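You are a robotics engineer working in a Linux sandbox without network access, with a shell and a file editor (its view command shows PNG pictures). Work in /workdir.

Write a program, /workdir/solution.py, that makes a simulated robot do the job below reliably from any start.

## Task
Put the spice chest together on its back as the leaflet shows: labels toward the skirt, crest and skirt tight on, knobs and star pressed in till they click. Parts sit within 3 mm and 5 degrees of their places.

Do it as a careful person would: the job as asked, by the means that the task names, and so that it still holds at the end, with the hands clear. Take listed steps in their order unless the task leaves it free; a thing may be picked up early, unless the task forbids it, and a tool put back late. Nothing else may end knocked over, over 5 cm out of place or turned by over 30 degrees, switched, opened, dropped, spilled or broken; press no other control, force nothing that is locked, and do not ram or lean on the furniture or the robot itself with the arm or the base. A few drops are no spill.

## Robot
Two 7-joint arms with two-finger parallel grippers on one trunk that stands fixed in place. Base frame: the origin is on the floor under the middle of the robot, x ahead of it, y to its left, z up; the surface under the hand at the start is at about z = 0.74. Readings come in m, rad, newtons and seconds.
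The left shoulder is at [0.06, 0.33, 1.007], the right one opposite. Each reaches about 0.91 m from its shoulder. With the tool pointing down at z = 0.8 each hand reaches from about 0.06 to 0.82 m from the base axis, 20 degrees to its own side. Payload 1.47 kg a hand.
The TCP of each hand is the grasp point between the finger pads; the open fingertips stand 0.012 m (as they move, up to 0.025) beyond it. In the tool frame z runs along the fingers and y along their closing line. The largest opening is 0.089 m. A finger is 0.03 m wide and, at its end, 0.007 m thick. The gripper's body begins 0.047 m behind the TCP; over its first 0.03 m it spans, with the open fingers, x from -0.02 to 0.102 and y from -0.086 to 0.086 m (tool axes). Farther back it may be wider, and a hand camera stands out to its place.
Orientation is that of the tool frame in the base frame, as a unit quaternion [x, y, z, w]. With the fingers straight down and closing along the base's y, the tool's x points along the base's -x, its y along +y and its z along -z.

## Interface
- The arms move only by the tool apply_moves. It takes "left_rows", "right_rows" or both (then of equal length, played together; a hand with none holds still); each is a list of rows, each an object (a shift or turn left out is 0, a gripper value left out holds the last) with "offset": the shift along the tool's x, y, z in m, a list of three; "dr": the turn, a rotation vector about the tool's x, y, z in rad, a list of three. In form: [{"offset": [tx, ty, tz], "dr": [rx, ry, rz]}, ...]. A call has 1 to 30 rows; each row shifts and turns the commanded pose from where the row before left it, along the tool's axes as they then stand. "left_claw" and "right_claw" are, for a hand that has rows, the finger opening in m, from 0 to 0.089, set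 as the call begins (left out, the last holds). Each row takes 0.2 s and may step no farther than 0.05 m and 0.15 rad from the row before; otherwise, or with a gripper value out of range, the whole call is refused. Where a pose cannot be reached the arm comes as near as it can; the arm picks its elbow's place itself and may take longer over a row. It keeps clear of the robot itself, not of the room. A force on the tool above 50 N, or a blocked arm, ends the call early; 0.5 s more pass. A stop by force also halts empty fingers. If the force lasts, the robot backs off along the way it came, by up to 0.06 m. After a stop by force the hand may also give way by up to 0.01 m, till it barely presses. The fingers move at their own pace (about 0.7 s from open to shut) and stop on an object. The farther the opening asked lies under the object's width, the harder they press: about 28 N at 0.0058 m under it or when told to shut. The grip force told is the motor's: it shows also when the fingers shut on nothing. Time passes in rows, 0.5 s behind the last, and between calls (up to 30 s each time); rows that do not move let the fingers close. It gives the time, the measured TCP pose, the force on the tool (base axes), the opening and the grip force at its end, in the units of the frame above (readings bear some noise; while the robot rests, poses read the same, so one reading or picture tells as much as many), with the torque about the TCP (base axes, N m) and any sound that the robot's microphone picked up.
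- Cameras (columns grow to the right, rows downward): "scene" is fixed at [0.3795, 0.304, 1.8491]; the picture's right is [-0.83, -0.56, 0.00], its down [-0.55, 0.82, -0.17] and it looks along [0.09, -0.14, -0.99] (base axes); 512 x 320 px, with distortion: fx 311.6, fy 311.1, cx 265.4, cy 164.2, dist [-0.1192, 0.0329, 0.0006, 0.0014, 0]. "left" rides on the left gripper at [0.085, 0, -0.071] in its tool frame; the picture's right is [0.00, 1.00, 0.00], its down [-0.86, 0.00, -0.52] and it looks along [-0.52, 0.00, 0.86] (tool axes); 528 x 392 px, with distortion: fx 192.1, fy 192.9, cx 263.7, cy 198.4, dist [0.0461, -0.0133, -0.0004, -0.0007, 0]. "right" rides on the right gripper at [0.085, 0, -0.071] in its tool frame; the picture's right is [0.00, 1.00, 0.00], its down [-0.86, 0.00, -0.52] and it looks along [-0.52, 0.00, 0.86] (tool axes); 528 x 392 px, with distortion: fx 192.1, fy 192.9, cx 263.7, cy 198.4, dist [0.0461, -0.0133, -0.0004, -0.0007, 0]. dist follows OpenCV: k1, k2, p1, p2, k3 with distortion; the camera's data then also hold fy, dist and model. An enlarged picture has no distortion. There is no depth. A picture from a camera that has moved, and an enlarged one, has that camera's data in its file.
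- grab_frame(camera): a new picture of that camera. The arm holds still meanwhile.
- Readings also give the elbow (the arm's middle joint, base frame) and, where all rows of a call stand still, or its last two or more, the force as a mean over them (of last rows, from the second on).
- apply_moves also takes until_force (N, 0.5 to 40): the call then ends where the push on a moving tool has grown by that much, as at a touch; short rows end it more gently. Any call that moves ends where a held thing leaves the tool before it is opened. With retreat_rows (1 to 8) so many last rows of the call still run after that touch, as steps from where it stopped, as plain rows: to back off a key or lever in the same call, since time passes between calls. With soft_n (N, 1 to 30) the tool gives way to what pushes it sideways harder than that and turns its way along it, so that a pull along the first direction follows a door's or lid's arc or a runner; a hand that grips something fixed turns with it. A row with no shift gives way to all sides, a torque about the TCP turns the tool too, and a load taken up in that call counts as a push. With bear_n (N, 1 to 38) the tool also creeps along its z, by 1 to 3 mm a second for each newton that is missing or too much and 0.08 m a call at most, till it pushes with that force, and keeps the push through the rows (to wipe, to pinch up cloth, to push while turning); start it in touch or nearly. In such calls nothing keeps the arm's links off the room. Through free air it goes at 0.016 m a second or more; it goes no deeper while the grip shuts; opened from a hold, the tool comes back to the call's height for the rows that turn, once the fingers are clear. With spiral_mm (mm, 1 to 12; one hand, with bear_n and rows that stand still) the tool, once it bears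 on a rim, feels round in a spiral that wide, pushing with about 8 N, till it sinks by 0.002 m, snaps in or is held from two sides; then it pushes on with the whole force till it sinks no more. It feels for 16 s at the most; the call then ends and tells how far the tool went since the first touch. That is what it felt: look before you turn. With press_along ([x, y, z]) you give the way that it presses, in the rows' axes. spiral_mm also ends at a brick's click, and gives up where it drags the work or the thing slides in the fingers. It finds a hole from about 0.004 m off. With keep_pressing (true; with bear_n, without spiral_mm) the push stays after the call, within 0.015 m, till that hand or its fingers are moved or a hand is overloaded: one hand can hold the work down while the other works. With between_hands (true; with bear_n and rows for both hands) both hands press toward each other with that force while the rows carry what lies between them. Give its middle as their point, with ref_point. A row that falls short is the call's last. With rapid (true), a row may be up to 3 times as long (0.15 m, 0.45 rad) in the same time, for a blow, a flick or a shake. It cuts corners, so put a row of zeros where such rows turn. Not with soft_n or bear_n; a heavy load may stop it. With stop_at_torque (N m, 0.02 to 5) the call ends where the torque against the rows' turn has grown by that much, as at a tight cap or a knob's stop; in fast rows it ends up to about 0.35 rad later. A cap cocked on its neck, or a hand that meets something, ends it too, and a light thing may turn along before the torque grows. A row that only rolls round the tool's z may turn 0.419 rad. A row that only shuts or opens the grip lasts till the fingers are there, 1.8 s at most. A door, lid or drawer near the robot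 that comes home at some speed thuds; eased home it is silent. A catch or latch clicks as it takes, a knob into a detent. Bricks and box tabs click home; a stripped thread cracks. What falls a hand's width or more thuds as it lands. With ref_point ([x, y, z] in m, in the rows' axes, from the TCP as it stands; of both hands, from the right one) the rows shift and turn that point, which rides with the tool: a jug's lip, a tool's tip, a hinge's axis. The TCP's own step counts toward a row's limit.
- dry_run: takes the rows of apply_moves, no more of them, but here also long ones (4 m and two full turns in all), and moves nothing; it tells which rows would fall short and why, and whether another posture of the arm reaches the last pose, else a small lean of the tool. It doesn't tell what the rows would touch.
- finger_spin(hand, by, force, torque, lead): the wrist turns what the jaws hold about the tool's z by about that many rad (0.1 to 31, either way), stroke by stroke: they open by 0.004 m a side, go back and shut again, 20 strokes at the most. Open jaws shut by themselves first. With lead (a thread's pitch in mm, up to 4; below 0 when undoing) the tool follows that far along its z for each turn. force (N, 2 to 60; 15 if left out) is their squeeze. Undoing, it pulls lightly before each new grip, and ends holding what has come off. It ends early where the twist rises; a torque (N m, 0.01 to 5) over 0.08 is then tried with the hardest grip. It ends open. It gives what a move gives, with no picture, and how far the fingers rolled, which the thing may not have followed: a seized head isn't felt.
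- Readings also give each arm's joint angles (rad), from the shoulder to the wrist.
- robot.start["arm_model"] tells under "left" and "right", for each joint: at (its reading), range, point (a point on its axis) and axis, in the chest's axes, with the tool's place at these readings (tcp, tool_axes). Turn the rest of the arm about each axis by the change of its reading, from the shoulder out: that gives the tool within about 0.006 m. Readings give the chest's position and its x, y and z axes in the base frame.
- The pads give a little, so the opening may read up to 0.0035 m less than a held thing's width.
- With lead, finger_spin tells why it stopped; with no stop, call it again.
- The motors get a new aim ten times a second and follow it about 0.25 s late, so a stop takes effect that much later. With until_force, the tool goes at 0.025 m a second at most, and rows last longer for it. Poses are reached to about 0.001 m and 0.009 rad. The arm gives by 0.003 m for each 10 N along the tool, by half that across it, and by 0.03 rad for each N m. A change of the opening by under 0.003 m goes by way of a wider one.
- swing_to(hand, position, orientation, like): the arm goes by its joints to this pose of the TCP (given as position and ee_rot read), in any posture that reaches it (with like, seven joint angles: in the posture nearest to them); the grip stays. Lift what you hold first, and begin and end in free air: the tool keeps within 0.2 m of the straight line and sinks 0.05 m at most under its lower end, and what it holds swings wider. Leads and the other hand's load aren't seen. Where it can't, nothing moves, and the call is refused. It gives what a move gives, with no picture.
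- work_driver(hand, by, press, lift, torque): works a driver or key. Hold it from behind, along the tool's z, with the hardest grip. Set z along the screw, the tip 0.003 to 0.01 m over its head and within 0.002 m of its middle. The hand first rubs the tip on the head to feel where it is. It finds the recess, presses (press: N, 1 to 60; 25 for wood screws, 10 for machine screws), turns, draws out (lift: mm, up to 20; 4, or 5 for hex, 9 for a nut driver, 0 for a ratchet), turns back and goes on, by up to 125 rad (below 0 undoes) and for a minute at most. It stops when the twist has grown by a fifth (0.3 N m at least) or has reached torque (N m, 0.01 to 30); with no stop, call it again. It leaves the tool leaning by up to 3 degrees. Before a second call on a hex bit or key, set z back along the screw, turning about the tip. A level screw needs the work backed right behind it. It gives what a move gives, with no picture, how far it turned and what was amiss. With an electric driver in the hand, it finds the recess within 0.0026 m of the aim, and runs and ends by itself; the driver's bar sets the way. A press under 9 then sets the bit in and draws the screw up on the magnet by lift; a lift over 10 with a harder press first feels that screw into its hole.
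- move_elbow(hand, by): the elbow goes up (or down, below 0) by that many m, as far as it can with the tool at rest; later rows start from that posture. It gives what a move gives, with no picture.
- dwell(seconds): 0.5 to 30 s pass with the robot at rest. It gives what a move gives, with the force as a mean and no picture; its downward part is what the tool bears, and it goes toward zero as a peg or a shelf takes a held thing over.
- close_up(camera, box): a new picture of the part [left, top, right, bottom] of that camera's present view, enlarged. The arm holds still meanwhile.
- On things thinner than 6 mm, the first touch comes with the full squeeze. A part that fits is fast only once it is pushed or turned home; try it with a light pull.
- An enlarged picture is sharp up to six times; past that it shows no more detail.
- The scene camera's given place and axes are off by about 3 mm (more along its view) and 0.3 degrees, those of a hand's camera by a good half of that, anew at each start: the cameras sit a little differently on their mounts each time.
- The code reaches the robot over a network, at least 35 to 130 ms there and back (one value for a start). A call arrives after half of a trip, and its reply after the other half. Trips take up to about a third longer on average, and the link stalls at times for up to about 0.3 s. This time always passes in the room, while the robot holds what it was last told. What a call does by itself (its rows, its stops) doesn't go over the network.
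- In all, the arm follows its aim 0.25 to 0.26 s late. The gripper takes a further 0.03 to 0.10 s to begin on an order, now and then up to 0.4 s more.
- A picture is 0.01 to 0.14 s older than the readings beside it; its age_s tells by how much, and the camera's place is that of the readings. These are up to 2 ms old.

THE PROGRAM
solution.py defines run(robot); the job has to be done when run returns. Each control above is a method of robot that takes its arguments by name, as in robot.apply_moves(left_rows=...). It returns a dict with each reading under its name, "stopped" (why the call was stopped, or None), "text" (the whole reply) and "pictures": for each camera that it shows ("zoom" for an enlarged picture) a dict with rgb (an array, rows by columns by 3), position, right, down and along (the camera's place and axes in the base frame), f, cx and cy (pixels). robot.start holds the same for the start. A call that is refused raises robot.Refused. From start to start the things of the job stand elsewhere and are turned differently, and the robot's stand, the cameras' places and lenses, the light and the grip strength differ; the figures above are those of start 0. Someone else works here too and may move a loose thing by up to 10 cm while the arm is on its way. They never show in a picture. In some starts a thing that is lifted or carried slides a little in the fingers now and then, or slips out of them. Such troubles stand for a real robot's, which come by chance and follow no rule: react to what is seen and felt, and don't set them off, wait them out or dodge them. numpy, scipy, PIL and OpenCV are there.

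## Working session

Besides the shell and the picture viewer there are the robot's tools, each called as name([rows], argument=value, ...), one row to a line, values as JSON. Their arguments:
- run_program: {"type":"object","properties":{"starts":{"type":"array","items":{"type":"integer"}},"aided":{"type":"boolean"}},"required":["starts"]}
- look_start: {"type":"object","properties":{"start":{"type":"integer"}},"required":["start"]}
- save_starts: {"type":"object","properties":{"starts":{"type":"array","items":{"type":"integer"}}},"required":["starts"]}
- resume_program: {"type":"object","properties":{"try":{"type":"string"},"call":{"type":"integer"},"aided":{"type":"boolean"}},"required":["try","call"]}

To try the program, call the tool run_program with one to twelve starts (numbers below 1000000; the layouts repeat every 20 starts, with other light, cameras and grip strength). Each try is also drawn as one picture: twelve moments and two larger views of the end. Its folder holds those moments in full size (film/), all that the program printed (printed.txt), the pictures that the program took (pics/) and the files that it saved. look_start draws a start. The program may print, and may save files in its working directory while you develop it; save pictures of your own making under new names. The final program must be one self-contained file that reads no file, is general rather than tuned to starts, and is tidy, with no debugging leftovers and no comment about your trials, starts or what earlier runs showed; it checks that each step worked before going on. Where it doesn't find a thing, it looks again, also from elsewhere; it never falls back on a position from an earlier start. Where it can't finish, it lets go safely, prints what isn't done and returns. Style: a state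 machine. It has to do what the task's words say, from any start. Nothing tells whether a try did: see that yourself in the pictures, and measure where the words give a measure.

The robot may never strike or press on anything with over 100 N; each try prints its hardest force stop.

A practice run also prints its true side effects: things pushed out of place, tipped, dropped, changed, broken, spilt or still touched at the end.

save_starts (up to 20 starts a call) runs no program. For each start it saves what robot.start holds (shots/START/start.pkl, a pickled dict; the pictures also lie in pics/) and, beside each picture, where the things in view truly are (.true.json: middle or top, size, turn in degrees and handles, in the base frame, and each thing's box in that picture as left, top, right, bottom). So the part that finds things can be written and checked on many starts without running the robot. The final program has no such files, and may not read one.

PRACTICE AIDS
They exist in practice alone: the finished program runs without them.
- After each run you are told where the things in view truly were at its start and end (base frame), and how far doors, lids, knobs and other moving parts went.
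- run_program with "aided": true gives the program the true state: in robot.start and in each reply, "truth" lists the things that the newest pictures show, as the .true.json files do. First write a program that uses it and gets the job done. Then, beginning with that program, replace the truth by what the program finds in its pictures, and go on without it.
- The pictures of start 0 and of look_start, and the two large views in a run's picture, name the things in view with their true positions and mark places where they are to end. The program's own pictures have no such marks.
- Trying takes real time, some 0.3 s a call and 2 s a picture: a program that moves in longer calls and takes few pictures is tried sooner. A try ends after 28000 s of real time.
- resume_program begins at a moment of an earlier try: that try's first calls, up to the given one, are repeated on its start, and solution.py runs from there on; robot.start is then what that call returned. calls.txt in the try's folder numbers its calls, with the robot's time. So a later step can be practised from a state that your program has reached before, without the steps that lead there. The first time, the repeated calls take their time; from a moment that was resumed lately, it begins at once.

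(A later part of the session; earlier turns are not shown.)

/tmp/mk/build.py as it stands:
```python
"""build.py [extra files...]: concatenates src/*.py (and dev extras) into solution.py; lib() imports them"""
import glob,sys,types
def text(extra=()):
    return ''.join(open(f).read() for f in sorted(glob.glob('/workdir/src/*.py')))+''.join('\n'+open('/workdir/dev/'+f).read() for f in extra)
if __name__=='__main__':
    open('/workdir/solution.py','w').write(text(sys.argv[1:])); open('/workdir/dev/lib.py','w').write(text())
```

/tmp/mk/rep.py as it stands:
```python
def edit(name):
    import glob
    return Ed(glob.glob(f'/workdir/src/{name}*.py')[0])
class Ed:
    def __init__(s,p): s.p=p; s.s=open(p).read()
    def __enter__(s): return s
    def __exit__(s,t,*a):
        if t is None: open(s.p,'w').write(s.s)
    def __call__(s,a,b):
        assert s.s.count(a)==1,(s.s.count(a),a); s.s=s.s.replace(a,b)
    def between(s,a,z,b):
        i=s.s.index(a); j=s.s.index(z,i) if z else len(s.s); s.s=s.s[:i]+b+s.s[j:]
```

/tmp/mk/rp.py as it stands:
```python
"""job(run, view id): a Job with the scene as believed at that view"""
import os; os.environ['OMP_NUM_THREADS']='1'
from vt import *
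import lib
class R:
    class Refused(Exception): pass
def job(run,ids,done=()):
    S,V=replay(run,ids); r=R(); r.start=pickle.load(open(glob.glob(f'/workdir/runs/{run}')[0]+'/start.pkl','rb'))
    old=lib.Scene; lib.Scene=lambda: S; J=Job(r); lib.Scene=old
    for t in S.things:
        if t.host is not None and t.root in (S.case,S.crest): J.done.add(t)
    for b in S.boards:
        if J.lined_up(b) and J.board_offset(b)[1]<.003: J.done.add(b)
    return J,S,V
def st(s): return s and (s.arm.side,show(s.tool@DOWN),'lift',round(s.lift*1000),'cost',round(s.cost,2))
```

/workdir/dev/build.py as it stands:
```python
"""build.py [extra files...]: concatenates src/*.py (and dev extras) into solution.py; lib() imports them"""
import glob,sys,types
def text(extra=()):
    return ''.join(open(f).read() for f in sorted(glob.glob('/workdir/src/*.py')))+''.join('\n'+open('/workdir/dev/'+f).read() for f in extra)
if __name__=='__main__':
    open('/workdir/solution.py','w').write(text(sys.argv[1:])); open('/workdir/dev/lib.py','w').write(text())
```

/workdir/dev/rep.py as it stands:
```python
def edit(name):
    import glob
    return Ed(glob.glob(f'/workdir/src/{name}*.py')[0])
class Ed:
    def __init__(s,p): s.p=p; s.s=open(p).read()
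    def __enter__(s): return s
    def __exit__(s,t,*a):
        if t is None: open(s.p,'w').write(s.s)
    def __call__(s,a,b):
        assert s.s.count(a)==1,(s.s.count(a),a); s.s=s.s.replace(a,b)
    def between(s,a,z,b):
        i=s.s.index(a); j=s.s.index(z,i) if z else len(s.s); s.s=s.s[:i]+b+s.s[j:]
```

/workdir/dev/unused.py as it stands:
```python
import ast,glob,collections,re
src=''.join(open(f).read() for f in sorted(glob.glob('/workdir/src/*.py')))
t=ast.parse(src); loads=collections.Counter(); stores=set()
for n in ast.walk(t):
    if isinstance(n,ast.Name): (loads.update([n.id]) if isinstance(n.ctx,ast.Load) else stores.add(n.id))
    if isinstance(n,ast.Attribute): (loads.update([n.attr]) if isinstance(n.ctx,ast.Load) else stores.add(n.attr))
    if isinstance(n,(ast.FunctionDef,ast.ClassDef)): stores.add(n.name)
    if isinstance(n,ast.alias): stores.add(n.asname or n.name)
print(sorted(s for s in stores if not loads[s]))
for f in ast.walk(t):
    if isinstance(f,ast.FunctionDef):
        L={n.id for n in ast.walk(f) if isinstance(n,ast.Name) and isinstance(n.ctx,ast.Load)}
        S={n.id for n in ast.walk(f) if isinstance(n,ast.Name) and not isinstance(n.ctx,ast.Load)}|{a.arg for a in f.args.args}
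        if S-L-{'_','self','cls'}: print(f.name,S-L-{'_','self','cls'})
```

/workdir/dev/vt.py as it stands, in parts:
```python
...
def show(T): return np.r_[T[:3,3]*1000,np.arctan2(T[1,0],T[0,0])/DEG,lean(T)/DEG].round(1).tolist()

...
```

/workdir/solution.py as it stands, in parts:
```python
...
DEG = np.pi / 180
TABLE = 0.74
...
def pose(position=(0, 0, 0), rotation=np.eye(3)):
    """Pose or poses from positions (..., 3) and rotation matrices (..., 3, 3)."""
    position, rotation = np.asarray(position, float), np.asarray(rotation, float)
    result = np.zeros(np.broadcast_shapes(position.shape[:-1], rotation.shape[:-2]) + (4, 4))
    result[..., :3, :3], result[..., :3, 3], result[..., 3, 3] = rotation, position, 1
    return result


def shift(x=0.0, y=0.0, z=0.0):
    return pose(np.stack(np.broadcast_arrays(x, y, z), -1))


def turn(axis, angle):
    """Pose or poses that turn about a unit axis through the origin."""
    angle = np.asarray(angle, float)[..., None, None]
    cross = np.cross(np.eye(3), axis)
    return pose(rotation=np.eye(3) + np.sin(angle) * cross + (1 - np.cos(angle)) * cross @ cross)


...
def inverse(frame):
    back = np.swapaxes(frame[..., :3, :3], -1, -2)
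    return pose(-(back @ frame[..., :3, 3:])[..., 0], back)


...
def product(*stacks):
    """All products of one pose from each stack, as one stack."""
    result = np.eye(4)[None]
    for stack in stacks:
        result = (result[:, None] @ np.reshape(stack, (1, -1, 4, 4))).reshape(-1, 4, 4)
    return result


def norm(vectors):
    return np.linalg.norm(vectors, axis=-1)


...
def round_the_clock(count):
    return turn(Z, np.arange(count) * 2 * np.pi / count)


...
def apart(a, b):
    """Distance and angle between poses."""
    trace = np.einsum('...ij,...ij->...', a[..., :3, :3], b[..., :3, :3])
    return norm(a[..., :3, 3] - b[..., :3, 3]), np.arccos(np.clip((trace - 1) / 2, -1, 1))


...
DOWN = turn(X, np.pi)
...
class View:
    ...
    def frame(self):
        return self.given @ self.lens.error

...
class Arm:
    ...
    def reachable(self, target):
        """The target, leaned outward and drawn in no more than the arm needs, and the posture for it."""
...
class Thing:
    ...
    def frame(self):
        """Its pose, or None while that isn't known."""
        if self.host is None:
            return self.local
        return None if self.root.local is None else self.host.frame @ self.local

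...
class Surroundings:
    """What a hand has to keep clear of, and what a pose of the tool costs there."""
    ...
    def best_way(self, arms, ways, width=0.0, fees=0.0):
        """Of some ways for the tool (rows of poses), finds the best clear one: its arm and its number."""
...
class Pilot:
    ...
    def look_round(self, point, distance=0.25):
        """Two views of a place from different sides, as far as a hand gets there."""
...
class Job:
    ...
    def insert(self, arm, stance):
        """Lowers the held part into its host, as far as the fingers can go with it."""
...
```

```bash
cd /workdir; cat > /tmp/e.py <<'EOF'
import sys
sys.path.insert(0,'/workdir/dev')
from rep import edit
with edit('70') as r:
    r('''as far as a hand gets there."""
        cameras = product(pose(point), round_the_clock(12), DOWN, turn(Y, np.radians([-15, 0, 20, 40, 60])),
                          shift(z=-distance), turn(Y, -10 * DEG), turn(Z, np.pi / 2))
''','''as far as a hand gets there, keeping well over the table."""
        cameras = product(pose(point), round_the_clock(12), DOWN, turn(Y, np.radians([-15, 0, 20, 40])),
                          shift(z=-distance), turn(Y, -10 * DEG), turn(Z, np.pi / 2))
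        cameras = cameras @ shift(z=np.maximum(TABLE + 0.21 - cameras[:, 2, 3], 0) / cameras[:, 2, 2])
''')
EOF
python /tmp/e.py; python dev/build.py; awk 'length>120' src/*.py; python dev/unused.py; cat > /tmp/t.py <<'EOF'
import sys; sys.path.insert(0,'/workdir/dev')
from rp import *
J,S,V=job('029_start188',[40])
for a in J.rig.arms:
    a.aim=a.tool=V[0].tools[a.side]; a.joints=a.reachable(a.aim)[1]
def travel(arm,t,claw=None):
    print(arm.side,show(t@DOWN),arm.reachable(t)[1].round(2)); arm.aim=t
    class W: frame=t@arm.mount
    arm.look=lambda: W
J.pilot.travel=travel
J.pilot.look_round(S.star.middle,.18)
J.pilot.look_round(S.case.middle,.22)
EOF
python /tmp/t.py; cd dev; timeout 300 python mock.py 1:6:4 2>&1 | grep -v "^   " | tail -5; cd ..; sed -n 1,28p solution.py; grep -n "#" solution.py | grep -v -- "# ---" | cut -c1-150 | head -70
```

```text
['_', '__post_init__', 'approach', 'carry', 'choose', 'hand_over', 'inspect', 'nudge', 'press', 'recover']
right [572.4, 143.1, 853.9, 90.0, 21.1] [ 0.62  0.74  0.08  1.39  0.32  0.8  -1.1 ]
right [572.4, 68.8, 841.7, 90.0, 61.1] [ 0.32  0.64  0.13  1.79  1.46  0.87 -2.29]
left [554.6, 89.4, 904.8, 30.0, 6.1] [ 0.49  0.28 -0.01  1.88 -0.11  0.92  1.07]
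left [592.0, 99.4, 904.8, 180.0, 6.1] [ 0.39  0.5   0.01  1.52  0.04  1.21 -2.76]
The spice chest is put together.
1 time 743 calls 329 pics 134 cpu {'CHOOSE': 4, 'APPROACH': 4, 'CARRY': 5, 'PLACE': 4}
The spice chest is put together.
5 time 728 calls 326 pics 131 cpu {'CHOOSE': 3, 'APPROACH': 4, 'CARRY': 4, 'PLACE': 4}
"""Assembles the spice chest on its back, in the order of the leaflet.

The program is a state machine (class Job). It surveys the table with the hand cameras, fits a
model of every part to the pictures, and then places one part after the other. Each step looks
again before it grips and before it lets go, and is checked before the next one begins.

Units are metres, radians and newtons. A pose is a 4 x 4 matrix in the robot's base frame.
"""
import collections
import contextlib
import enum
import functools
import itertools
import re
from dataclasses import dataclass, field
from typing import NamedTuple

import cv2
import numpy as np
from scipy import ndimage
from scipy.optimize import least_squares
from scipy.spatial import ConvexHull
from scipy.spatial.transform import Rotation

MM = 0.001
DEG = np.pi / 180
TABLE = 0.74
X, Y, Z = np.eye(3)
32:# Geometry
123:# Kinematics
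130:    WRIST_REACH, FULL_REACH = 0.638, 0.6475     # from shoulder to wrist: with a margin, and stretched out
199:# Shapes: everything is a union of convex solids, written down in millimetres
320:# Colours as (log brightness, log red over green, log blue over green), less those of the table
321:# top: mean and spread.
464:# Vision
595:    across: np.ndarray          # the way across the edge
596:    offsets: np.ndarray         # distances along that way
597:    strength: np.ndarray        # how clear an edge lies at each distance
598:    outline: np.ndarray         # whether the point is on an outline
599:    grain: np.ndarray           # the size of a pixel there
713:    outline: float = 0.0        # the share of its edges that were found
714:    colour: float = 0.0         # the agreement of its colours
715:    pinned: float = 0.0         # the share of its edges found, counting those that fix the pose
792:# Calibration
860:# The robot
1049:# The parts, and how they can be gripped
1075:    symmetry: int = 1               # it looks the same in so many turns about its z axis
1076:    tumbles: tuple = ()             # other ways to lie than upright: degrees about its x, after a turn about its z
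1078:    give: tuple = (Z, 0, 0)         # closing fingers may turn it about this axis by so many degrees; lying, by so many
1079:    steady: tuple = (0,)            # the ways to lie in which it may be put down on the table
1214:# The scene: what stands where
1584:# Planning: which arm takes a part in which grip, and where it puts it down on the way
1587:GRIP_ROOM, TIGHT_ROOM = 15 * MM, 7 * MM     # how much wider than a part the fingers open
1588:NO_WAY = 20.0                               # costs are counted in moves of a part; this many mean never
1590:CASE_ZONE = ((-114, -77, -9), (114, 77, 99))    # zones are boxes in the case's frame, in millimetres
1598:    depth: float = 0.0          # how deep the part goes into the host
1599:    drop: float = 0.0           # how far above this pose it may be let go
1602:    open_side: tuple = (0, 0, 0)    # the side from which the hand's camera sees the host best
1604:    giver: Arm = None           # the arm that holds the part out to the other one here
1622:    lift: float                 # how far above the spot the fingers have to stop
1703:        self.leeway = np.r_[np.zeros(len(part.kind.grips)), 3 * MM]     # for the grip that a hand already has
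1798:        self.reserved = []          # zones that are kept free: pairs of a pose and a box in it
1799:        self.shunned = collections.Counter()    # fees for what has been tried in vain
1918:                ends = thing.kind.grips[0].width + 32 * MM, -32 * MM        # room for the fingers that will lift it
1947:        costs += 0.7 * np.any([*passed.values()], (0, 1)) * ~staying     # it is better not carried over anything
1966:# Getting about
1969:SURVEY = {      # places of the hand cameras, with the heading of the hand in degrees
2051:# The job
2054:MEETING = shift(0.48, 0, 0.97)      # where one hand passes a part to the other
2081:    PATIENCE = 14       # setbacks with one part before the job is given up
2082:    MOST_STEPS = 500    # states in all before it is given up
2083:    TIGHT = 2.2 * MM    # a board whose gap looks narrower than this is on
2097:        self.focus = None       # where to search
2116:    # Where the parts belong
2157:    # Finding things
2227:    # Deciding
2371:    # Moving a part
2511:        # Should it not go in, a divider is levelled; anything else is put down and gripped anew.
2719:    # The end
```

```bash
cd /workdir; cat > /tmp/e.py <<'EOF'
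import sys
sys.path.insert(0,'/workdir/dev')
from rep import edit
with edit('70') as r:
    r('''        views = []
        for _ in range(2):
            tools = cameras @ inverse(self.rig.left.mount)
            try:
                arm, index = Surroundings(self.scene).best_way(self.rig.lookers, tools[:, None], 0.06)
''','''        tools, views, fees = cameras @ inverse(self.rig.left.mount), [], 0.0
        for _ in range(2):
            try:
                arm, index = Surroundings(self.scene).best_way(self.rig.lookers, tools[:, None], 0.06, fees)
''')
    r('''            cameras = cameras[norm(cameras[:, :3, 3] - views[0].frame[:3, 3]) > 0.45 * distance]
''','''            fees = 4 * np.maximum(0.45 - apart(cameras, cameras[index])[0] / distance, 0)
''')
EOF
python /tmp/e.py; python dev/build.py; awk 'length>120' src/*.py; python /tmp/t.py; cd dev; timeout 300 python mock.py 3:4:4 2>&1 | grep -v "^   " | tail -5; cd ..; cp -r src dev/src_030; python -m py_compile solution.py && grep -n -E "open\(|pickle|truth|log\(" solution.py | head; md5sum solution.py
```

```text
right [572.4, 143.1, 853.9, 90.0, 21.1] [ 0.62  0.74  0.08  1.39  0.32  0.8  -1.1 ]
left [561.2, 214.2, 871.1, -60.0, 6.1] [ 0.19  0.22  0.01  2.08  0.11  0.77 -0.92]
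left [561.9, 116.8, 904.8, -60.0, 6.1] [ 0.37  0.25  0.01  1.93  0.08  0.88 -0.72]
right [572.0, 79.4, 904.8, 90.0, 6.1] [ 0.64  0.65  0.02  1.33  0.08  1.1  -0.96]
The spice chest is put together.
3 time 749 calls 326 pics 126 cpu {'CHOOSE': 3, 'APPROACH': 4, 'CARRY': 4, 'PLACE': 4}
299:            def in_the_open(points):
304:            edges.append(rows[in_the_open(point + 0.1 * MM * (first - 0.3 * second))
305:                              & in_the_open(point + 0.1 * MM * (second - 0.3 * first))])
307:            faces.append(rows[in_the_open(rows[:, 0] + 0.1 * MM * rows[:, 1])])
484:    return cv2.transform(np.log(rgb.astype(np.float32) + 6), mix)
775:    steps = step * 0.65 ** np.arange(max(2, np.log(0.9 * MM / step) / np.log(0.65)))
df2d95c508c853d6f0d11f0ef5cb8580  solution.py
```

run_program(starts=[203,204,205,206,207,208,209,210,211,212,213,214])

```text
start 203: the program ran to its end; ended at 773 s after 464 calls; force stops 0; side effects: none; picture: runs/030_start203/film.png
truly, at the start (base frame, m): black spice chest case middle [0.607, 0.179, 0.771], turned 41.0 degrees; long slotted divider middle [0.704, 0.435, 0.776], turned -90.0 degrees; short slotted divider middle [0.616, 0.435, 0.776], turned -90.0 degrees; short slotted divider middle [0.66, 0.435, 0.776], turned -90.0 degrees; red spice drawer middle [0.723, -0.139, 0.774], turned -148.0 degrees; yellow spice drawer middle [0.82, -0.151, 0.774], turned -147.0 degrees; green spice drawer middle [0.6, -0.01, 0.774], turned 15.0 degrees; blue spice drawer middle [0.507, -0.095, 0.774], turned -90.0 degrees; cream spice drawer middle [0.621, -0.235, 0.774], turned 144.0 degrees; brown spice drawer middle [0.501, -0.307, 0.774], turned 177.0 degrees; arched crest board middle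 [0.47, 0.455, 0.748], turned -108.0 degrees; scalloped skirt board middle [0.37, 0.147, 0.748], turned -108.0 degrees; wooden drawer knob middle [0.699, -0.064, 0.754], turned 77.0 degrees; wooden drawer knob middle [0.404, -0.283, 0.754], turned -28.0 degrees; wooden drawer knob middle [0.388, -0.204, 0.754], turned 75.0 degrees; wooden drawer knob middle [0.515, 0.018, 0.754], turned -37.0 degrees
truly, at the end (base frame, m): black spice chest case middle [0.518, 0.155, 0.771], turned 91.0 degrees; long slotted divider middle [0.519, 0.155, 0.774], turned -89.0 degrees; short slotted divider middle [0.518, 0.187, 0.774], turned -179.0 degrees; short slotted divider middle [0.519, 0.124, 0.774], turned -179.0 degrees; red spice drawer middle [0.545, 0.218, 0.78], turned -89.0 degrees; yellow spice drawer middle [0.545, 0.155, 0.78], turned -90.0 degrees; green spice drawer middle [0.546, 0.093, 0.78], turned -89.0 degrees; blue spice drawer middle [0.491, 0.218, 0.78], turned -89.0 degrees; cream spice drawer middle [0.492, 0.155, 0.78], turned -89.0 degrees; brown spice drawer middle [0.493, 0.092, 0.78], turned -90.0 degrees; arched crest board middle [0.607, 0.156, 0.748], turned -89.0 degrees; scalloped skirt board middle [0.44, 0.155, 0.748], turned 91.0 degrees; wooden drawer knob middle [0.55, 0.093, 0.821], turned 69.0 degrees; wooden drawer knob middle [0.495, 0.219, 0.821], turned 65.0 degrees; wooden drawer knob middle [0.549, 0.218, 0.821], turned 71.0 degrees; wooden drawer knob middle [0.497, 0.092, 0.821], turned -28.0 degrees
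knob: it is not to be seen
The spice chest is put together.

start 204: the program ran to its end; ended at 768 s after 475 calls; force stops 0; side effects: none; picture: runs/030_start204/film.png
truly, at the start (base frame, m): black spice chest case middle [0.606, 0.148, 0.771], turned -88.0 degrees; long slotted divider middle [0.754, 0.385, 0.776], turned -90.0 degrees; short slotted divider middle [0.666, 0.385, 0.776], turned -90.0 degrees; short slotted divider middle [0.71, 0.385, 0.776], turned -90.0 degrees; red spice drawer middle [0.691, -0.227, 0.774], turned 12.0 degrees; yellow spice drawer middle [0.593, -0.303, 0.774], turned 127.0 degrees; green spice drawer middle [0.462, 0.15, 0.774], turned -165.0 degrees; blue spice drawer middle [0.753, 0.036, 0.774], turned -99.0 degrees; cream spice drawer middle [0.807, -0.202, 0.774], turned -107.0 degrees; brown spice drawer middle [0.752, -0.101, 0.774], turned -14.0 degrees; arched crest board middle [0.577, 0.394, 0.748], turned -96.0 degrees; scalloped skirt board middle [0.485, 0.376, 0.748], turned -85.0 degrees; wooden drawer knob middle [0.574, -0.098, 0.754], turned -158.0 degrees; wooden drawer knob middle [0.428, -0.298, 0.754], turned -98.0 degrees; wooden drawer knob middle [0.502, -0.043, 0.754], turned 159.0 degrees; wooden drawer knob middle [0.592, -0.018, 0.754], turned 35.0 degrees
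truly, at the end (base frame, m): black spice chest case middle [0.54, 0.149, 0.771], turned 0.0 degrees; long slotted divider middle [0.54, 0.149, 0.774], turned 1.0 degrees; short slotted divider middle [0.572, 0.149, 0.774], turned -90.0 degrees; short slotted divider middle [0.509, 0.148, 0.774], turned -89.0 degrees; red spice drawer middle [0.477, 0.175, 0.78], turned 1.0 degrees; yellow spice drawer middle [0.539, 0.176, 0.78], turned 1.0 degrees; green spice drawer middle [0.603, 0.176, 0.78], turned 1.0 degrees; blue spice drawer middle [0.477, 0.121, 0.78], turned 1.0 degrees; cream spice drawer middle [0.541, 0.122, 0.78], turned 0.0 degrees; brown spice drawer middle [0.603, 0.123, 0.78], turned 0.0 degrees; arched crest board middle [0.54, 0.237, 0.748], turned 0.0 degrees; scalloped skirt board middle [0.541, 0.07, 0.748], turned -180.0 degrees; wooden drawer knob middle [0.541, 0.126, 0.821], turned -166.0 degrees; wooden drawer knob middle [0.477, 0.179, 0.821], turned -103.0 degrees; wooden drawer knob middle [0.477, 0.125, 0.821], turned 167.0 degrees; wooden drawer knob middle [0.603, 0.127, 0.821], turned 38.0 degrees
cream drawer: the right arm was stopped: stopped in row 4 (right hand): the held thing left the tool; the commanded pose is now the measured one
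cream drawer: it has slipped out of the fingers
The spice chest is put together.

start 205: the program ran to its end; ended at 695 s after 440 calls; force stops 0; side effects: none; picture: runs/030_start205/film.png
truly, at the start (base frame, m): black spice chest case middle [0.634, 0.19, 0.771], turned -91.0 degrees; long slotted divider middle [0.754, 0.485, 0.776], turned -90.0 degrees; short slotted divider middle [0.666, 0.485, 0.776], turned -90.0 degrees; short slotted divider middle [0.71, 0.485, 0.776], turned -90.0 degrees; red spice drawer middle [0.881, -0.086, 0.774], turned -41.0 degrees; yellow spice drawer middle [0.557, -0.225, 0.774], turned 88.0 degrees; green spice drawer middle [0.688, 0.013, 0.774], turned 102.0 degrees; blue spice drawer middle [0.608, -0.013, 0.774], turned -91.0 degrees; cream spice drawer middle [0.885, -0.181, 0.774], turned -121.0 degrees; brown spice drawer middle [0.577, -0.11, 0.774], turned -4.0 degrees; arched crest board middle [0.566, 0.469, 0.748], turned -85.0 degrees; scalloped skirt board middle [0.465, 0.537, 0.748], turned -101.0 degrees; wooden drawer knob middle [0.445, 0.156, 0.754], turned 31.0 degrees; wooden drawer knob middle [0.735, 0.143, 0.754], turned 35.0 degrees; wooden drawer knob middle [0.747, -0.042, 0.754], turned 176.0 degrees; wooden drawer knob middle [0.526, 0.048, 0.754], turned -79.0 degrees
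truly, at the end (base frame, m): black spice chest case middle [0.559, 0.234, 0.771], turned -165.0 degrees; long slotted divider middle [0.559, 0.234, 0.774], turned -165.0 degrees; short slotted divider middle [0.589, 0.242, 0.774], turned -75.0 degrees; short slotted divider middle [0.528, 0.226, 0.774], turned -75.0 degrees; red spice drawer middle [0.491, 0.244, 0.78], turned 15.0 degrees; yellow spice drawer middle [0.552, 0.259, 0.78], turned 15.0 degrees; green spice drawer middle [0.613, 0.276, 0.78], turned 15.0 degrees; blue spice drawer middle [0.505, 0.192, 0.78], turned 15.0 degrees; cream spice drawer middle [0.566, 0.209, 0.78], turned 15.0 degrees; brown spice drawer middle [0.627, 0.225, 0.78], turned 15.0 degrees; arched crest board middle [0.536, 0.319, 0.748], turned 15.0 degrees; scalloped skirt board middle [0.579, 0.158, 0.748], turned -165.0 degrees; wooden drawer knob middle [0.504, 0.196, 0.821], turned 24.0 degrees; wooden drawer knob middle [0.626, 0.229, 0.821], turned 38.0 degrees; wooden drawer knob middle [0.49, 0.248, 0.821], turned 176.0 degrees; wooden drawer knob middle [0.565, 0.212, 0.821], turned -84.0 degrees
The spice chest is put together.

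start 206: the program ran to its end; ended at 764 s after 468 calls; force stops 0; side effects: none; picture: runs/030_start206/film.png
truly, at the start (base frame, m): black spice chest case middle [0.598, 0.279, 0.771], turned -175.0 degrees; long slotted divider middle [0.704, 0.535, 0.776], turned -90.0 degrees; short slotted divider middle [0.616, 0.535, 0.776], turned -90.0 degrees; short slotted divider middle [0.66, 0.535, 0.776], turned -90.0 degrees; red spice drawer middle [0.622, 0.125, 0.774], turned -125.0 degrees; yellow spice drawer middle [0.774, -0.116, 0.774], turned 14.0 degrees; green spice drawer middle [0.406, 0.229, 0.774], turned 84.0 degrees; blue spice drawer middle [0.634, 0.038, 0.774], turned 14.0 degrees; cream spice drawer middle [0.495, -0.205, 0.774], turned -84.0 degrees; brown spice drawer middle [0.654, -0.131, 0.774], turned -63.0 degrees; arched crest board middle [0.496, 0.511, 0.748], turned -89.0 degrees; scalloped skirt board middle [0.406, 0.603, 0.748], turned -86.0 degrees; wooden drawer knob middle [0.742, 0.193, 0.754], turned -128.0 degrees; wooden drawer knob middle [0.798, 0.049, 0.754], turned -20.0 degrees; wooden drawer knob middle [0.552, -0.121, 0.75], turned 120.0 degrees; wooden drawer knob middle [0.367, -0.071, 0.754], turned 114.0 degrees
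truly, at the end (base frame, m): black spice chest case middle [0.552, 0.334, 0.771], turned -136.0 degrees; long slotted divider middle [0.552, 0.333, 0.774], turned -136.0 degrees; short slotted divider middle [0.575, 0.356, 0.774], turned -46.0 degrees; short slotted divider middle [0.529, 0.311, 0.774], turned -46.0 degrees; red spice drawer middle [0.488, 0.309, 0.78], turned 44.0 degrees; yellow spice drawer middle [0.533, 0.353, 0.78], turned 45.0 degrees; green spice drawer middle [0.578, 0.397, 0.78], turned 44.0 degrees; blue spice drawer middle [0.525, 0.271, 0.78], turned 44.0 degrees; cream spice drawer middle [0.571, 0.315, 0.78], turned 44.0 degrees; brown spice drawer middle [0.615, 0.359, 0.78], turned 44.0 degrees; arched crest board middle [0.49, 0.397, 0.748], turned 44.0 degrees; scalloped skirt board middle [0.606, 0.277, 0.748], turned -136.0 degrees; wooden drawer knob middle [0.612, 0.362, 0.821], turned -117.0 degrees; wooden drawer knob middle [0.568, 0.318, 0.821], turned -26.0 degrees; wooden drawer knob middle [0.575, 0.4, 0.821], turned -145.0 degrees; wooden drawer knob middle [0.531, 0.356, 0.821], turned 101.0 degrees
long divider: it is caught on the rim
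The spice chest is put together.

start 207: the program ran to its end; ended at 1117 s after 642 calls; force stops 0; side effects: none; picture: runs/030_start207/film.png
truly, at the start (base frame, m): black spice chest case middle [0.687, 0.173, 0.771], turned -174.0 degrees; long slotted divider middle [0.754, 0.385, 0.776], turned -90.0 degrees; short slotted divider middle [0.666, 0.385, 0.776], turned -90.0 degrees; short slotted divider middle [0.71, 0.385, 0.776], turned -90.0 degrees; red spice drawer middle [0.568, 0.04, 0.774], turned 15.0 degrees; yellow spice drawer middle [0.505, -0.36, 0.774], turned 81.0 degrees; green spice drawer middle [0.751, -0.039, 0.774], turned 10.0 degrees; blue spice drawer middle [0.661, -0.057, 0.774], turned -5.0 degrees; cream spice drawer middle [0.765, -0.127, 0.774], turned 124.0 degrees; brown spice drawer middle [0.672, -0.249, 0.774], turned 55.0 degrees; arched crest board middle [0.589, 0.384, 0.748], turned -94.0 degrees; scalloped skirt board middle [0.465, 0.378, 0.748], turned -77.0 degrees; wooden drawer knob middle [0.665, -0.332, 0.754], turned 14.0 degrees; wooden drawer knob middle [0.544, -0.149, 0.754], turned -64.0 degrees; wooden drawer knob middle [0.427, -0.335, 0.754], turned -153.0 degrees; wooden drawer knob middle [0.803, -0.302, 0.754], turned -64.0 degrees
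truly, at the end (base frame, m): black spice chest case middle [0.525, 0.167, 0.771], turned -179.0 degrees; long slotted divider middle [0.525, 0.167, 0.774], turned -179.0 degrees; short slotted divider middle [0.557, 0.168, 0.774], turned -89.0 degrees; short slotted divider middle [0.494, 0.167, 0.774], turned -89.0 degrees; red spice drawer middle [0.462, 0.193, 0.78], turned 1.0 degrees; yellow spice drawer middle [0.525, 0.193, 0.78], turned 1.0 degrees; green spice drawer middle [0.588, 0.194, 0.78], turned 1.0 degrees; blue spice drawer middle [0.462, 0.14, 0.78], turned 1.0 degrees; cream spice drawer middle [0.526, 0.141, 0.78], turned 1.0 degrees; brown spice drawer middle [0.589, 0.142, 0.78], turned 1.0 degrees; arched crest board middle [0.523, 0.256, 0.748], turned 1.0 degrees; scalloped skirt board middle [0.526, 0.089, 0.748], turned -179.0 degrees; wooden drawer knob middle [0.525, 0.197, 0.821], turned 12.0 degrees; wooden drawer knob middle [0.526, 0.145, 0.821], turned -115.0 degrees; wooden drawer knob middle [0.589, 0.146, 0.821], turned 173.0 degrees; wooden drawer knob middle [0.587, 0.198, 0.821], turned -30.0 degrees
knob: it is not where it was
knob: it is no longer in its place
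knob: it is not to be seen
knob: it is not to be seen
knob: it is not to be seen
The spice chest is put together.

start 208: the program ran to its end; ended at 1210 s after 712 calls; force stops 0; side effects: none; picture: runs/030_start208/film.png
truly, at the start (base frame, m): black spice chest case middle [0.684, 0.152, 0.771], turned -89.0 degrees; long slotted divider middle [0.804, 0.385, 0.776], turned -90.0 degrees; short slotted divider middle [0.716, 0.385, 0.776], turned -90.0 degrees; short slotted divider middle [0.76, 0.385, 0.776], turned -90.0 degrees; red spice drawer middle [0.694, -0.205, 0.774], turned -100.0 degrees; yellow spice drawer middle [0.695, -0.29, 0.774], turned 15.0 degrees; green spice drawer middle [0.509, -0.05, 0.774], turned -135.0 degrees; blue spice drawer middle [0.758, -0.022, 0.774], turned 14.0 degrees; cream spice drawer middle [0.784, -0.218, 0.774], turned 169.0 degrees; brown spice drawer middle [0.655, -0.07, 0.774], turned -14.0 degrees; arched crest board middle [0.637, 0.381, 0.748], turned -88.0 degrees; scalloped skirt board middle [0.538, 0.432, 0.748], turned -85.0 degrees; wooden drawer knob middle [0.574, 0.216, 0.754], turned -148.0 degrees; wooden drawer knob middle [0.545, 0.15, 0.754], turned 110.0 degrees; wooden drawer knob middle [0.636, -0.135, 0.754], turned -98.0 degrees; wooden drawer knob middle [0.53, 0.095, 0.754], turned 113.0 degrees
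truly, at the end (base frame, m): black spice chest case middle [0.574, 0.148, 0.771], turned 0.0 degrees; long slotted divider middle [0.574, 0.148, 0.774], turned -180.0 degrees; short slotted divider middle [0.606, 0.149, 0.774], turned -90.0 degrees; short slotted divider middle [0.542, 0.148, 0.774], turned -90.0 degrees; red spice drawer middle [0.511, 0.175, 0.78], turned 1.0 degrees; yellow spice drawer middle [0.574, 0.175, 0.78], turned 0.0 degrees; green spice drawer middle [0.637, 0.176, 0.78], turned 1.0 degrees; blue spice drawer middle [0.511, 0.122, 0.78], turned 0.0 degrees; cream spice drawer middle [0.574, 0.122, 0.78], turned 1.0 degrees; brown spice drawer middle [0.638, 0.122, 0.78], turned 0.0 degrees; arched crest board middle [0.574, 0.237, 0.748], turned 0.0 degrees; scalloped skirt board middle [0.574, 0.07, 0.748], turned -180.0 degrees; wooden drawer knob middle [0.574, 0.179, 0.821], turned -122.0 degrees; wooden drawer knob middle [0.511, 0.126, 0.821], turned 110.0 degrees; wooden drawer knob middle [0.511, 0.179, 0.821], turned 151.0 degrees; wooden drawer knob middle [0.638, 0.126, 0.821], turned -178.0 degrees
long divider: it is caught on the rim
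green drawer: it is not where it was
brown drawer: the left arm was stopped: stopped in row 17 (left hand): the held thing left the tool; the commanded pose is now the measured one
brown drawer: it has slipped out of the fingers
star: it is not in its place
knob: the right arm was stopped: stopped in row 5 (right hand): the held thing left the tool; the commanded pose is now the measured one
knob: it has slipped out of the fingers
The spice chest is put together.

start 209: the program ran to its end; ended at 863 s after 530 calls; force stops 0; side effects: none; picture: runs/030_start209/film.png
truly, at the start (base frame, m): black spice chest case middle [0.617, 0.203, 0.771], turned -110.0 degrees; long slotted divider middle [0.754, 0.485, 0.776], turned -90.0 degrees; short slotted divider middle [0.666, 0.485, 0.776], turned -90.0 degrees; short slotted divider middle [0.71, 0.485, 0.776], turned -90.0 degrees; red spice drawer middle [0.678, -0.039, 0.774], turned -101.0 degrees; yellow spice drawer middle [0.575, -0.117, 0.774], turned -140.0 degrees; green spice drawer middle [0.819, -0.159, 0.774], turned -171.0 degrees; blue spice drawer middle [0.594, 0.011, 0.774], turned -93.0 degrees; cream spice drawer middle [0.677, -0.141, 0.774], turned -51.0 degrees; brown spice drawer middle [0.785, 0.057, 0.774], turned 84.0 degrees; arched crest board middle [0.551, 0.464, 0.748], turned -67.0 degrees; scalloped skirt board middle [0.426, 0.491, 0.748], turned -86.0 degrees; wooden drawer knob middle [0.509, 0.029, 0.754], turned 131.0 degrees; wooden drawer knob middle [0.825, -0.019, 0.754], turned -148.0 degrees; wooden drawer knob middle [0.478, 0.125, 0.754], turned 81.0 degrees; wooden drawer knob middle [0.416, -0.027, 0.754], turned -109.0 degrees
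truly, at the end (base frame, m): black spice chest case middle [0.586, 0.25, 0.771], turned -151.0 degrees; long slotted divider middle [0.586, 0.25, 0.774], turned -151.0 degrees; short slotted divider middle [0.614, 0.265, 0.774], turned -61.0 degrees; short slotted divider middle [0.559, 0.234, 0.774], turned -61.0 degrees; red spice drawer middle [0.518, 0.243, 0.78], turned 30.0 degrees; yellow spice drawer middle [0.573, 0.273, 0.78], turned 29.0 degrees; green spice drawer middle [0.628, 0.304, 0.78], turned 30.0 degrees; blue spice drawer middle [0.544, 0.196, 0.78], turned 29.0 degrees; cream spice drawer middle [0.599, 0.227, 0.78], turned 30.0 degrees; brown spice drawer middle [0.654, 0.258, 0.78], turned 29.0 degrees; arched crest board middle [0.543, 0.327, 0.748], turned 29.0 degrees; scalloped skirt board middle [0.625, 0.182, 0.748], turned -151.0 degrees; wooden drawer knob middle [0.516, 0.246, 0.821], turned 119.0 degrees; wooden drawer knob middle [0.626, 0.308, 0.821], turned -33.0 degrees; wooden drawer knob middle [0.542, 0.2, 0.821], turned 69.0 degrees; wooden drawer knob middle [0.597, 0.23, 0.821], turned -63.0 degrees
yellow drawer: the left arm was stopped: stopped in row 4 (left hand): the held thing left the tool; the commanded pose is now the measured one
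yellow drawer: it has slipped out of the fingers
knob: it is not where it was
The spice chest is put together.

start 210: the program ran to its end; ended at 798 s after 485 calls; force stops 0; side effects: none; picture: runs/030_start210/film.png
truly, at the start (base frame, m): black spice chest case middle [0.559, 0.187, 0.771], turned -16.0 degrees; long slotted divider middle [0.654, 0.535, 0.776], turned -90.0 degrees; short slotted divider middle [0.566, 0.535, 0.776], turned -90.0 degrees; short slotted divider middle [0.61, 0.535, 0.776], turned -90.0 degrees; red spice drawer middle [0.662, -0.145, 0.774], turned -129.0 degrees; yellow spice drawer middle [0.605, -0.034, 0.774], turned 162.0 degrees; green spice drawer middle [0.589, 0.38, 0.774], turned 81.0 degrees; blue spice drawer middle [0.471, 0.041, 0.774], turned -26.0 degrees; cream spice drawer middle [0.735, -0.055, 0.774], turned -88.0 degrees; brown spice drawer middle [0.373, -0.214, 0.774], turned -143.0 degrees; arched crest board middle [0.468, 0.478, 0.748], turned 82.0 degrees; scalloped skirt board middle [0.353, 0.486, 0.748], turned 87.0 degrees; wooden drawer knob middle [0.406, 0.183, 0.754], turned -11.0 degrees; wooden drawer knob middle [0.463, -0.051, 0.754], turned 102.0 degrees; wooden drawer knob middle [0.376, 0.101, 0.754], turned -174.0 degrees; wooden drawer knob middle [0.317, -0.151, 0.754], turned 94.0 degrees
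truly, at the end (base frame, m): black spice chest case middle [0.519, 0.203, 0.771], turned -105.0 degrees; long slotted divider middle [0.519, 0.203, 0.774], turned -105.0 degrees; short slotted divider middle [0.527, 0.233, 0.774], turned -15.0 degrees; short slotted divider middle [0.511, 0.172, 0.774], turned -15.0 degrees; red spice drawer middle [0.561, 0.257, 0.78], turned -105.0 degrees; yellow spice drawer middle [0.544, 0.196, 0.78], turned -105.0 degrees; green spice drawer middle [0.528, 0.136, 0.78], turned -105.0 degrees; blue spice drawer middle [0.51, 0.271, 0.78], turned -105.0 degrees; cream spice drawer middle [0.494, 0.21, 0.78], turned -105.0 degrees; brown spice drawer middle [0.477, 0.149, 0.78], turned -105.0 degrees; arched crest board middle [0.604, 0.18, 0.748], turned -105.0 degrees; scalloped skirt board middle [0.443, 0.223, 0.748], turned 75.0 degrees; wooden drawer knob middle [0.497, 0.209, 0.821], turned -21.0 degrees; wooden drawer knob middle [0.548, 0.195, 0.821], turned 89.0 degrees; wooden drawer knob middle [0.481, 0.148, 0.821], turned 175.0 degrees; wooden drawer knob middle [0.514, 0.27, 0.821], turned 4.0 degrees
short divider: it is caught on the rim
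The spice chest is put together.

start 211: the program ran to its end; ended at 742 s after 464 calls; force stops 0; side effects: none; picture: runs/030_start211/film.png
truly, at the start (base frame, m): black spice chest case middle [0.572, 0.349, 0.771], turned -179.0 degrees; long slotted divider middle [0.754, 0.585, 0.776], turned -90.0 degrees; short slotted divider middle [0.666, 0.585, 0.776], turned -90.0 degrees; short slotted divider middle [0.71, 0.585, 0.776], turned -90.0 degrees; red spice drawer middle [0.727, 0.039, 0.774], turned -177.0 degrees; yellow spice drawer middle [0.609, -0.055, 0.774], turned 167.0 degrees; green spice drawer middle [0.45, 0.146, 0.774], turned -175.0 degrees; blue spice drawer middle [0.547, -0.164, 0.774], turned 96.0 degrees; cream spice drawer middle [0.725, -0.1, 0.774], turned -111.0 degrees; brown spice drawer middle [0.614, 0.2, 0.774], turned -158.0 degrees; arched crest board middle [0.581, 0.559, 0.748], turned -91.0 degrees; scalloped skirt board middle [0.496, 0.589, 0.748], turned 96.0 degrees; wooden drawer knob middle [0.521, 0.129, 0.754], turned -142.0 degrees; wooden drawer knob middle [0.476, 0.254, 0.754], turned -169.0 degrees; wooden drawer knob middle [0.626, 0.076, 0.754], turned 150.0 degrees; wooden drawer knob middle [0.491, -0.176, 0.75], turned -154.0 degrees
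truly, at the end (base frame, m): black spice chest case middle [0.619, 0.359, 0.771], turned -166.0 degrees; long slotted divider middle [0.619, 0.359, 0.774], turned -165.0 degrees; short slotted divider middle [0.649, 0.367, 0.774], turned -76.0 degrees; short slotted divider middle [0.588, 0.351, 0.774], turned -76.0 degrees; red spice drawer middle [0.687, 0.35, 0.78], turned -166.0 degrees; yellow spice drawer middle [0.626, 0.334, 0.78], turned -166.0 degrees; green spice drawer middle [0.564, 0.318, 0.78], turned -166.0 degrees; blue spice drawer middle [0.673, 0.401, 0.78], turned -166.0 degrees; cream spice drawer middle [0.612, 0.385, 0.78], turned -166.0 degrees; brown spice drawer middle [0.551, 0.37, 0.78], turned -165.0 degrees; arched crest board middle [0.641, 0.274, 0.748], turned -166.0 degrees; scalloped skirt board middle [0.6, 0.435, 0.748], turned 14.0 degrees; wooden drawer knob middle [0.627, 0.33, 0.821], turned -146.0 degrees; wooden drawer knob middle [0.565, 0.314, 0.821], turned -159.0 degrees; wooden drawer knob middle [0.688, 0.346, 0.821], turned 158.0 degrees; wooden drawer knob middle [0.674, 0.397, 0.821], turned 131.0 degrees
The spice chest is put together.

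start 212: the program ran to its end; ended at 838 s after 479 calls; force stops 0; side effects: none; picture: runs/030_start212/film.png
truly, at the start (base frame, m): black spice chest case middle [0.566, 0.157, 0.771], turned 96.0 degrees; long slotted divider middle [0.704, 0.485, 0.776], turned -90.0 degrees; short slotted divider middle [0.616, 0.485, 0.776], turned -90.0 degrees; short slotted divider middle [0.66, 0.485, 0.776], turned -90.0 degrees; red spice drawer middle [0.558, -0.196, 0.774], turned 19.0 degrees; yellow spice drawer middle [0.555, -0.088, 0.774], turned -92.0 degrees; green spice drawer middle [0.7, 0.008, 0.774], turned 9.0 degrees; blue spice drawer middle [0.42, 0.255, 0.774], turned 73.0 degrees; cream spice drawer middle [0.792, -0.085, 0.774], turned 126.0 degrees; brown spice drawer middle [0.687, -0.106, 0.774], turned 89.0 degrees; arched crest board middle [0.509, 0.494, 0.748], turned -90.0 degrees; scalloped skirt board middle [0.427, 0.519, 0.748], turned 88.0 degrees; wooden drawer knob middle [0.439, 0.063, 0.754], turned 102.0 degrees; wooden drawer knob middle [0.681, 0.087, 0.754], turned -132.0 degrees; wooden drawer knob middle [0.542, -0.148, 0.75], turned 99.0 degrees; wooden drawer knob middle [0.362, -0.143, 0.754], turned -53.0 degrees
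truly, at the end (base frame, m): black spice chest case middle [0.538, 0.262, 0.771], turned -91.0 degrees; long slotted divider middle [0.539, 0.262, 0.774], turned -91.0 degrees; short slotted divider middle [0.538, 0.23, 0.774], turned -1.0 degrees; short slotted divider middle [0.539, 0.293, 0.774], turned 179.0 degrees; red spice drawer middle [0.511, 0.199, 0.78], turned 89.0 degrees; yellow spice drawer middle [0.512, 0.262, 0.78], turned 89.0 degrees; green spice drawer middle [0.514, 0.325, 0.78], turned 89.0 degrees; blue spice drawer middle [0.564, 0.198, 0.78], turned 88.0 degrees; cream spice drawer middle [0.566, 0.262, 0.78], turned 89.0 degrees; brown spice drawer middle [0.567, 0.324, 0.78], turned 89.0 degrees; arched crest board middle [0.45, 0.264, 0.748], turned 89.0 degrees; scalloped skirt board middle [0.617, 0.26, 0.748], turned -91.0 degrees; wooden drawer knob middle [0.507, 0.199, 0.821], turned 90.0 degrees; wooden drawer knob middle [0.56, 0.198, 0.821], turned -145.0 degrees; wooden drawer knob middle [0.508, 0.262, 0.821], turned 131.0 degrees; wooden drawer knob middle [0.51, 0.325, 0.821], turned -66.0 degrees
short divider: it is caught on the rim
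The spice chest is put together.

start 213: the program ran to its end; ended at 680 s after 419 calls; force stops 0; side effects: none; picture: runs/030_start213/film.png
truly, at the start (base frame, m): black spice chest case middle [0.567, 0.205, 0.771], turned -85.0 degrees; long slotted divider middle [0.704, 0.485, 0.776], turned -90.0 degrees; short slotted divider middle [0.616, 0.485, 0.776], turned -90.0 degrees; short slotted divider middle [0.66, 0.485, 0.776], turned -90.0 degrees; red spice drawer middle [0.875, -0.043, 0.774], turned -18.0 degrees; yellow spice drawer middle [0.599, -0.188, 0.774], turned -120.0 degrees; green spice drawer middle [0.479, 0.038, 0.774], turned 154.0 degrees; blue spice drawer middle [0.432, 0.25, 0.774], turned -95.0 degrees; cream spice drawer middle [0.756, -0.172, 0.774], turned 18.0 degrees; brown spice drawer middle [0.544, -0.047, 0.774], turned -161.0 degrees; arched crest board middle [0.532, 0.491, 0.748], turned -107.0 degrees; scalloped skirt board middle [0.42, 0.479, 0.748], turned 93.0 degrees; wooden drawer knob middle [0.445, 0.109, 0.754], turned 141.0 degrees; wooden drawer knob middle [0.705, 0.153, 0.754], turned -31.0 degrees; wooden drawer knob middle [0.674, -0.109, 0.754], turned 75.0 degrees; wooden drawer knob middle [0.682, 0.015, 0.754], turned -69.0 degrees
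truly, at the end (base frame, m): black spice chest case middle [0.536, 0.231, 0.771], turned 91.0 degrees; long slotted divider middle [0.536, 0.231, 0.774], turned -89.0 degrees; short slotted divider middle [0.536, 0.263, 0.774], turned 1.0 degrees; short slotted divider middle [0.537, 0.2, 0.774], turned -179.0 degrees; red spice drawer middle [0.511, 0.168, 0.78], turned 91.0 degrees; yellow spice drawer middle [0.51, 0.231, 0.78], turned 91.0 degrees; green spice drawer middle [0.509, 0.295, 0.78], turned 91.0 degrees; blue spice drawer middle [0.564, 0.169, 0.78], turned 91.0 degrees; cream spice drawer middle [0.563, 0.232, 0.78], turned 91.0 degrees; brown spice drawer middle [0.562, 0.294, 0.78], turned 91.0 degrees; arched crest board middle [0.448, 0.23, 0.748], turned 91.0 degrees; scalloped skirt board middle [0.615, 0.233, 0.748], turned -89.0 degrees; wooden drawer knob middle [0.507, 0.168, 0.821], turned 135.0 degrees; wooden drawer knob middle [0.56, 0.169, 0.821], turned -44.0 degrees; wooden drawer knob middle [0.558, 0.294, 0.821], turned 71.0 degrees; wooden drawer knob middle [0.506, 0.231, 0.821], turned -80.0 degrees
The spice chest is put together.

start 214: the program ran to its end; ended at 667 s after 392 calls; force stops 0; side effects: none; picture: runs/030_start214/film.png
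truly, at the start (base frame, m): black spice chest case middle [0.602, 0.191, 0.771], turned 97.0 degrees; long slotted divider middle [0.704, 0.485, 0.776], turned -90.0 degrees; short slotted divider middle [0.616, 0.485, 0.776], turned -90.0 degrees; short slotted divider middle [0.66, 0.485, 0.776], turned -90.0 degrees; red spice drawer middle [0.744, -0.022, 0.774], turned -178.0 degrees; yellow spice drawer middle [0.579, -0.165, 0.774], turned 1.0 degrees; green spice drawer middle [0.858, -0.165, 0.774], turned 162.0 degrees; blue spice drawer middle [0.484, -0.251, 0.774], turned -28.0 degrees; cream spice drawer middle [0.662, -0.196, 0.774], turned -79.0 degrees; brown spice drawer middle [0.551, -0.086, 0.774], turned -177.0 degrees; arched crest board middle [0.528, 0.46, 0.748], turned 106.0 degrees; scalloped skirt board middle [0.419, 0.499, 0.748], turned 88.0 degrees; wooden drawer knob middle [0.36, -0.089, 0.754], turned -54.0 degrees; wooden drawer knob middle [0.437, 0.234, 0.754], turned -31.0 degrees; wooden drawer knob middle [0.375, -0.241, 0.754], turned 149.0 degrees; wooden drawer knob middle [0.586, -0.223, 0.754], turned -121.0 degrees
truly, at the end (base frame, m): black spice chest case middle [0.587, 0.138, 0.771], turned 16.0 degrees; long slotted divider middle [0.587, 0.138, 0.774], turned -164.0 degrees; short slotted divider middle [0.617, 0.146, 0.774], turned -74.0 degrees; short slotted divider middle [0.557, 0.13, 0.774], turned -74.0 degrees; red spice drawer middle [0.519, 0.147, 0.78], turned 16.0 degrees; yellow spice drawer middle [0.58, 0.164, 0.78], turned 16.0 degrees; green spice drawer middle [0.641, 0.18, 0.78], turned 15.0 degrees; blue spice drawer middle [0.533, 0.096, 0.78], turned 16.0 degrees; cream spice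 drawer middle [0.578, -0.048, 0.769], turned 124.0 degrees; brown spice drawer middle [0.655, 0.129, 0.78], turned 16.0 degrees; arched crest board middle [0.563, 0.223, 0.748], turned 16.0 degrees; scalloped skirt board middle [0.608, 0.062, 0.748], turned -165.0 degrees; wooden drawer knob middle [0.36, -0.089, 0.754], turned -54.0 degrees; wooden drawer knob middle [0.437, 0.234, 0.754], turned -31.0 degrees; wooden drawer knob middle [0.375, -0.241, 0.754], turned 149.0 degrees; wooden drawer knob middle [0.586, -0.223, 0.754], turned -121.0 degrees
cream drawer: the right arm was stopped: stopped in row 4 (right hand): the held thing left the tool; the commanded pose is now the measured one
cream drawer: it has slipped out of the fingers
cream drawer: it met something on the way down
cream drawer: it met something on the way down
cream drawer: it met something on the way down
cream drawer: it met something on the way down
cream drawer: it met something on the way down
cream drawer: it met something on the way down
cream drawer: it met something on the way down
cream drawer: it met something on the way down
cream drawer: it met something on the way down
cream drawer: it met something on the way down
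cream drawer: it met something on the way down
cream drawer: the right arm was stopped: stopped in row 10 (right hand): the held thing left the tool; the commanded pose is now the measured one
cream drawer: it has slipped out of the fingers
Not done: cream drawer, star, knob, knob, knob, knob, knob, knob
```

```bash
cd /workdir; cp solution.py dev/solution_030.py; ls runs/030_start203 runs/030_start203/film; ls runs/030_start203/pics | tail -8; ls runs/030_start214/pics | wc -l; cat runs/030_start203/pics/$(ls runs/030_start203/pics | grep json | tail -1); python -c "
from PIL import Image; print(Image.open('/workdir/runs/030_start203/film.png').size)"
```

```text
runs/030_start203:
calls.txt
film
film.png
pics
printed.txt
solution.py

runs/030_start203/film:
00_0s.png
01_25s.png
02_63s.png
03_102s.png
04_136s.png
05_181s.png
06_227s.png
07_284s.png
08_358s.png
09_505s.png
10_628s.png
11_773s.png
503_left.json
503_left.png
505_left.json
505_left.png
507_left.json
507_left.png
510_right.json
510_right.png
232
{"position": [0.5974, 0.1543, 0.9939], "right": [-0.0018, -1.0, -0.0001], "down": [-0.9062, 0.0016, 0.4229], "along": [-0.4229, 0.0009, -0.9062], "f": 192.1, "cx": 263.7, "cy": 198.4, "fy": 192.9, "dist": [0.0461, -0.0133, -0.0004, -0.0007, 0], "model": "radial", "age_s": 0.037}(1280, 1000)
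```

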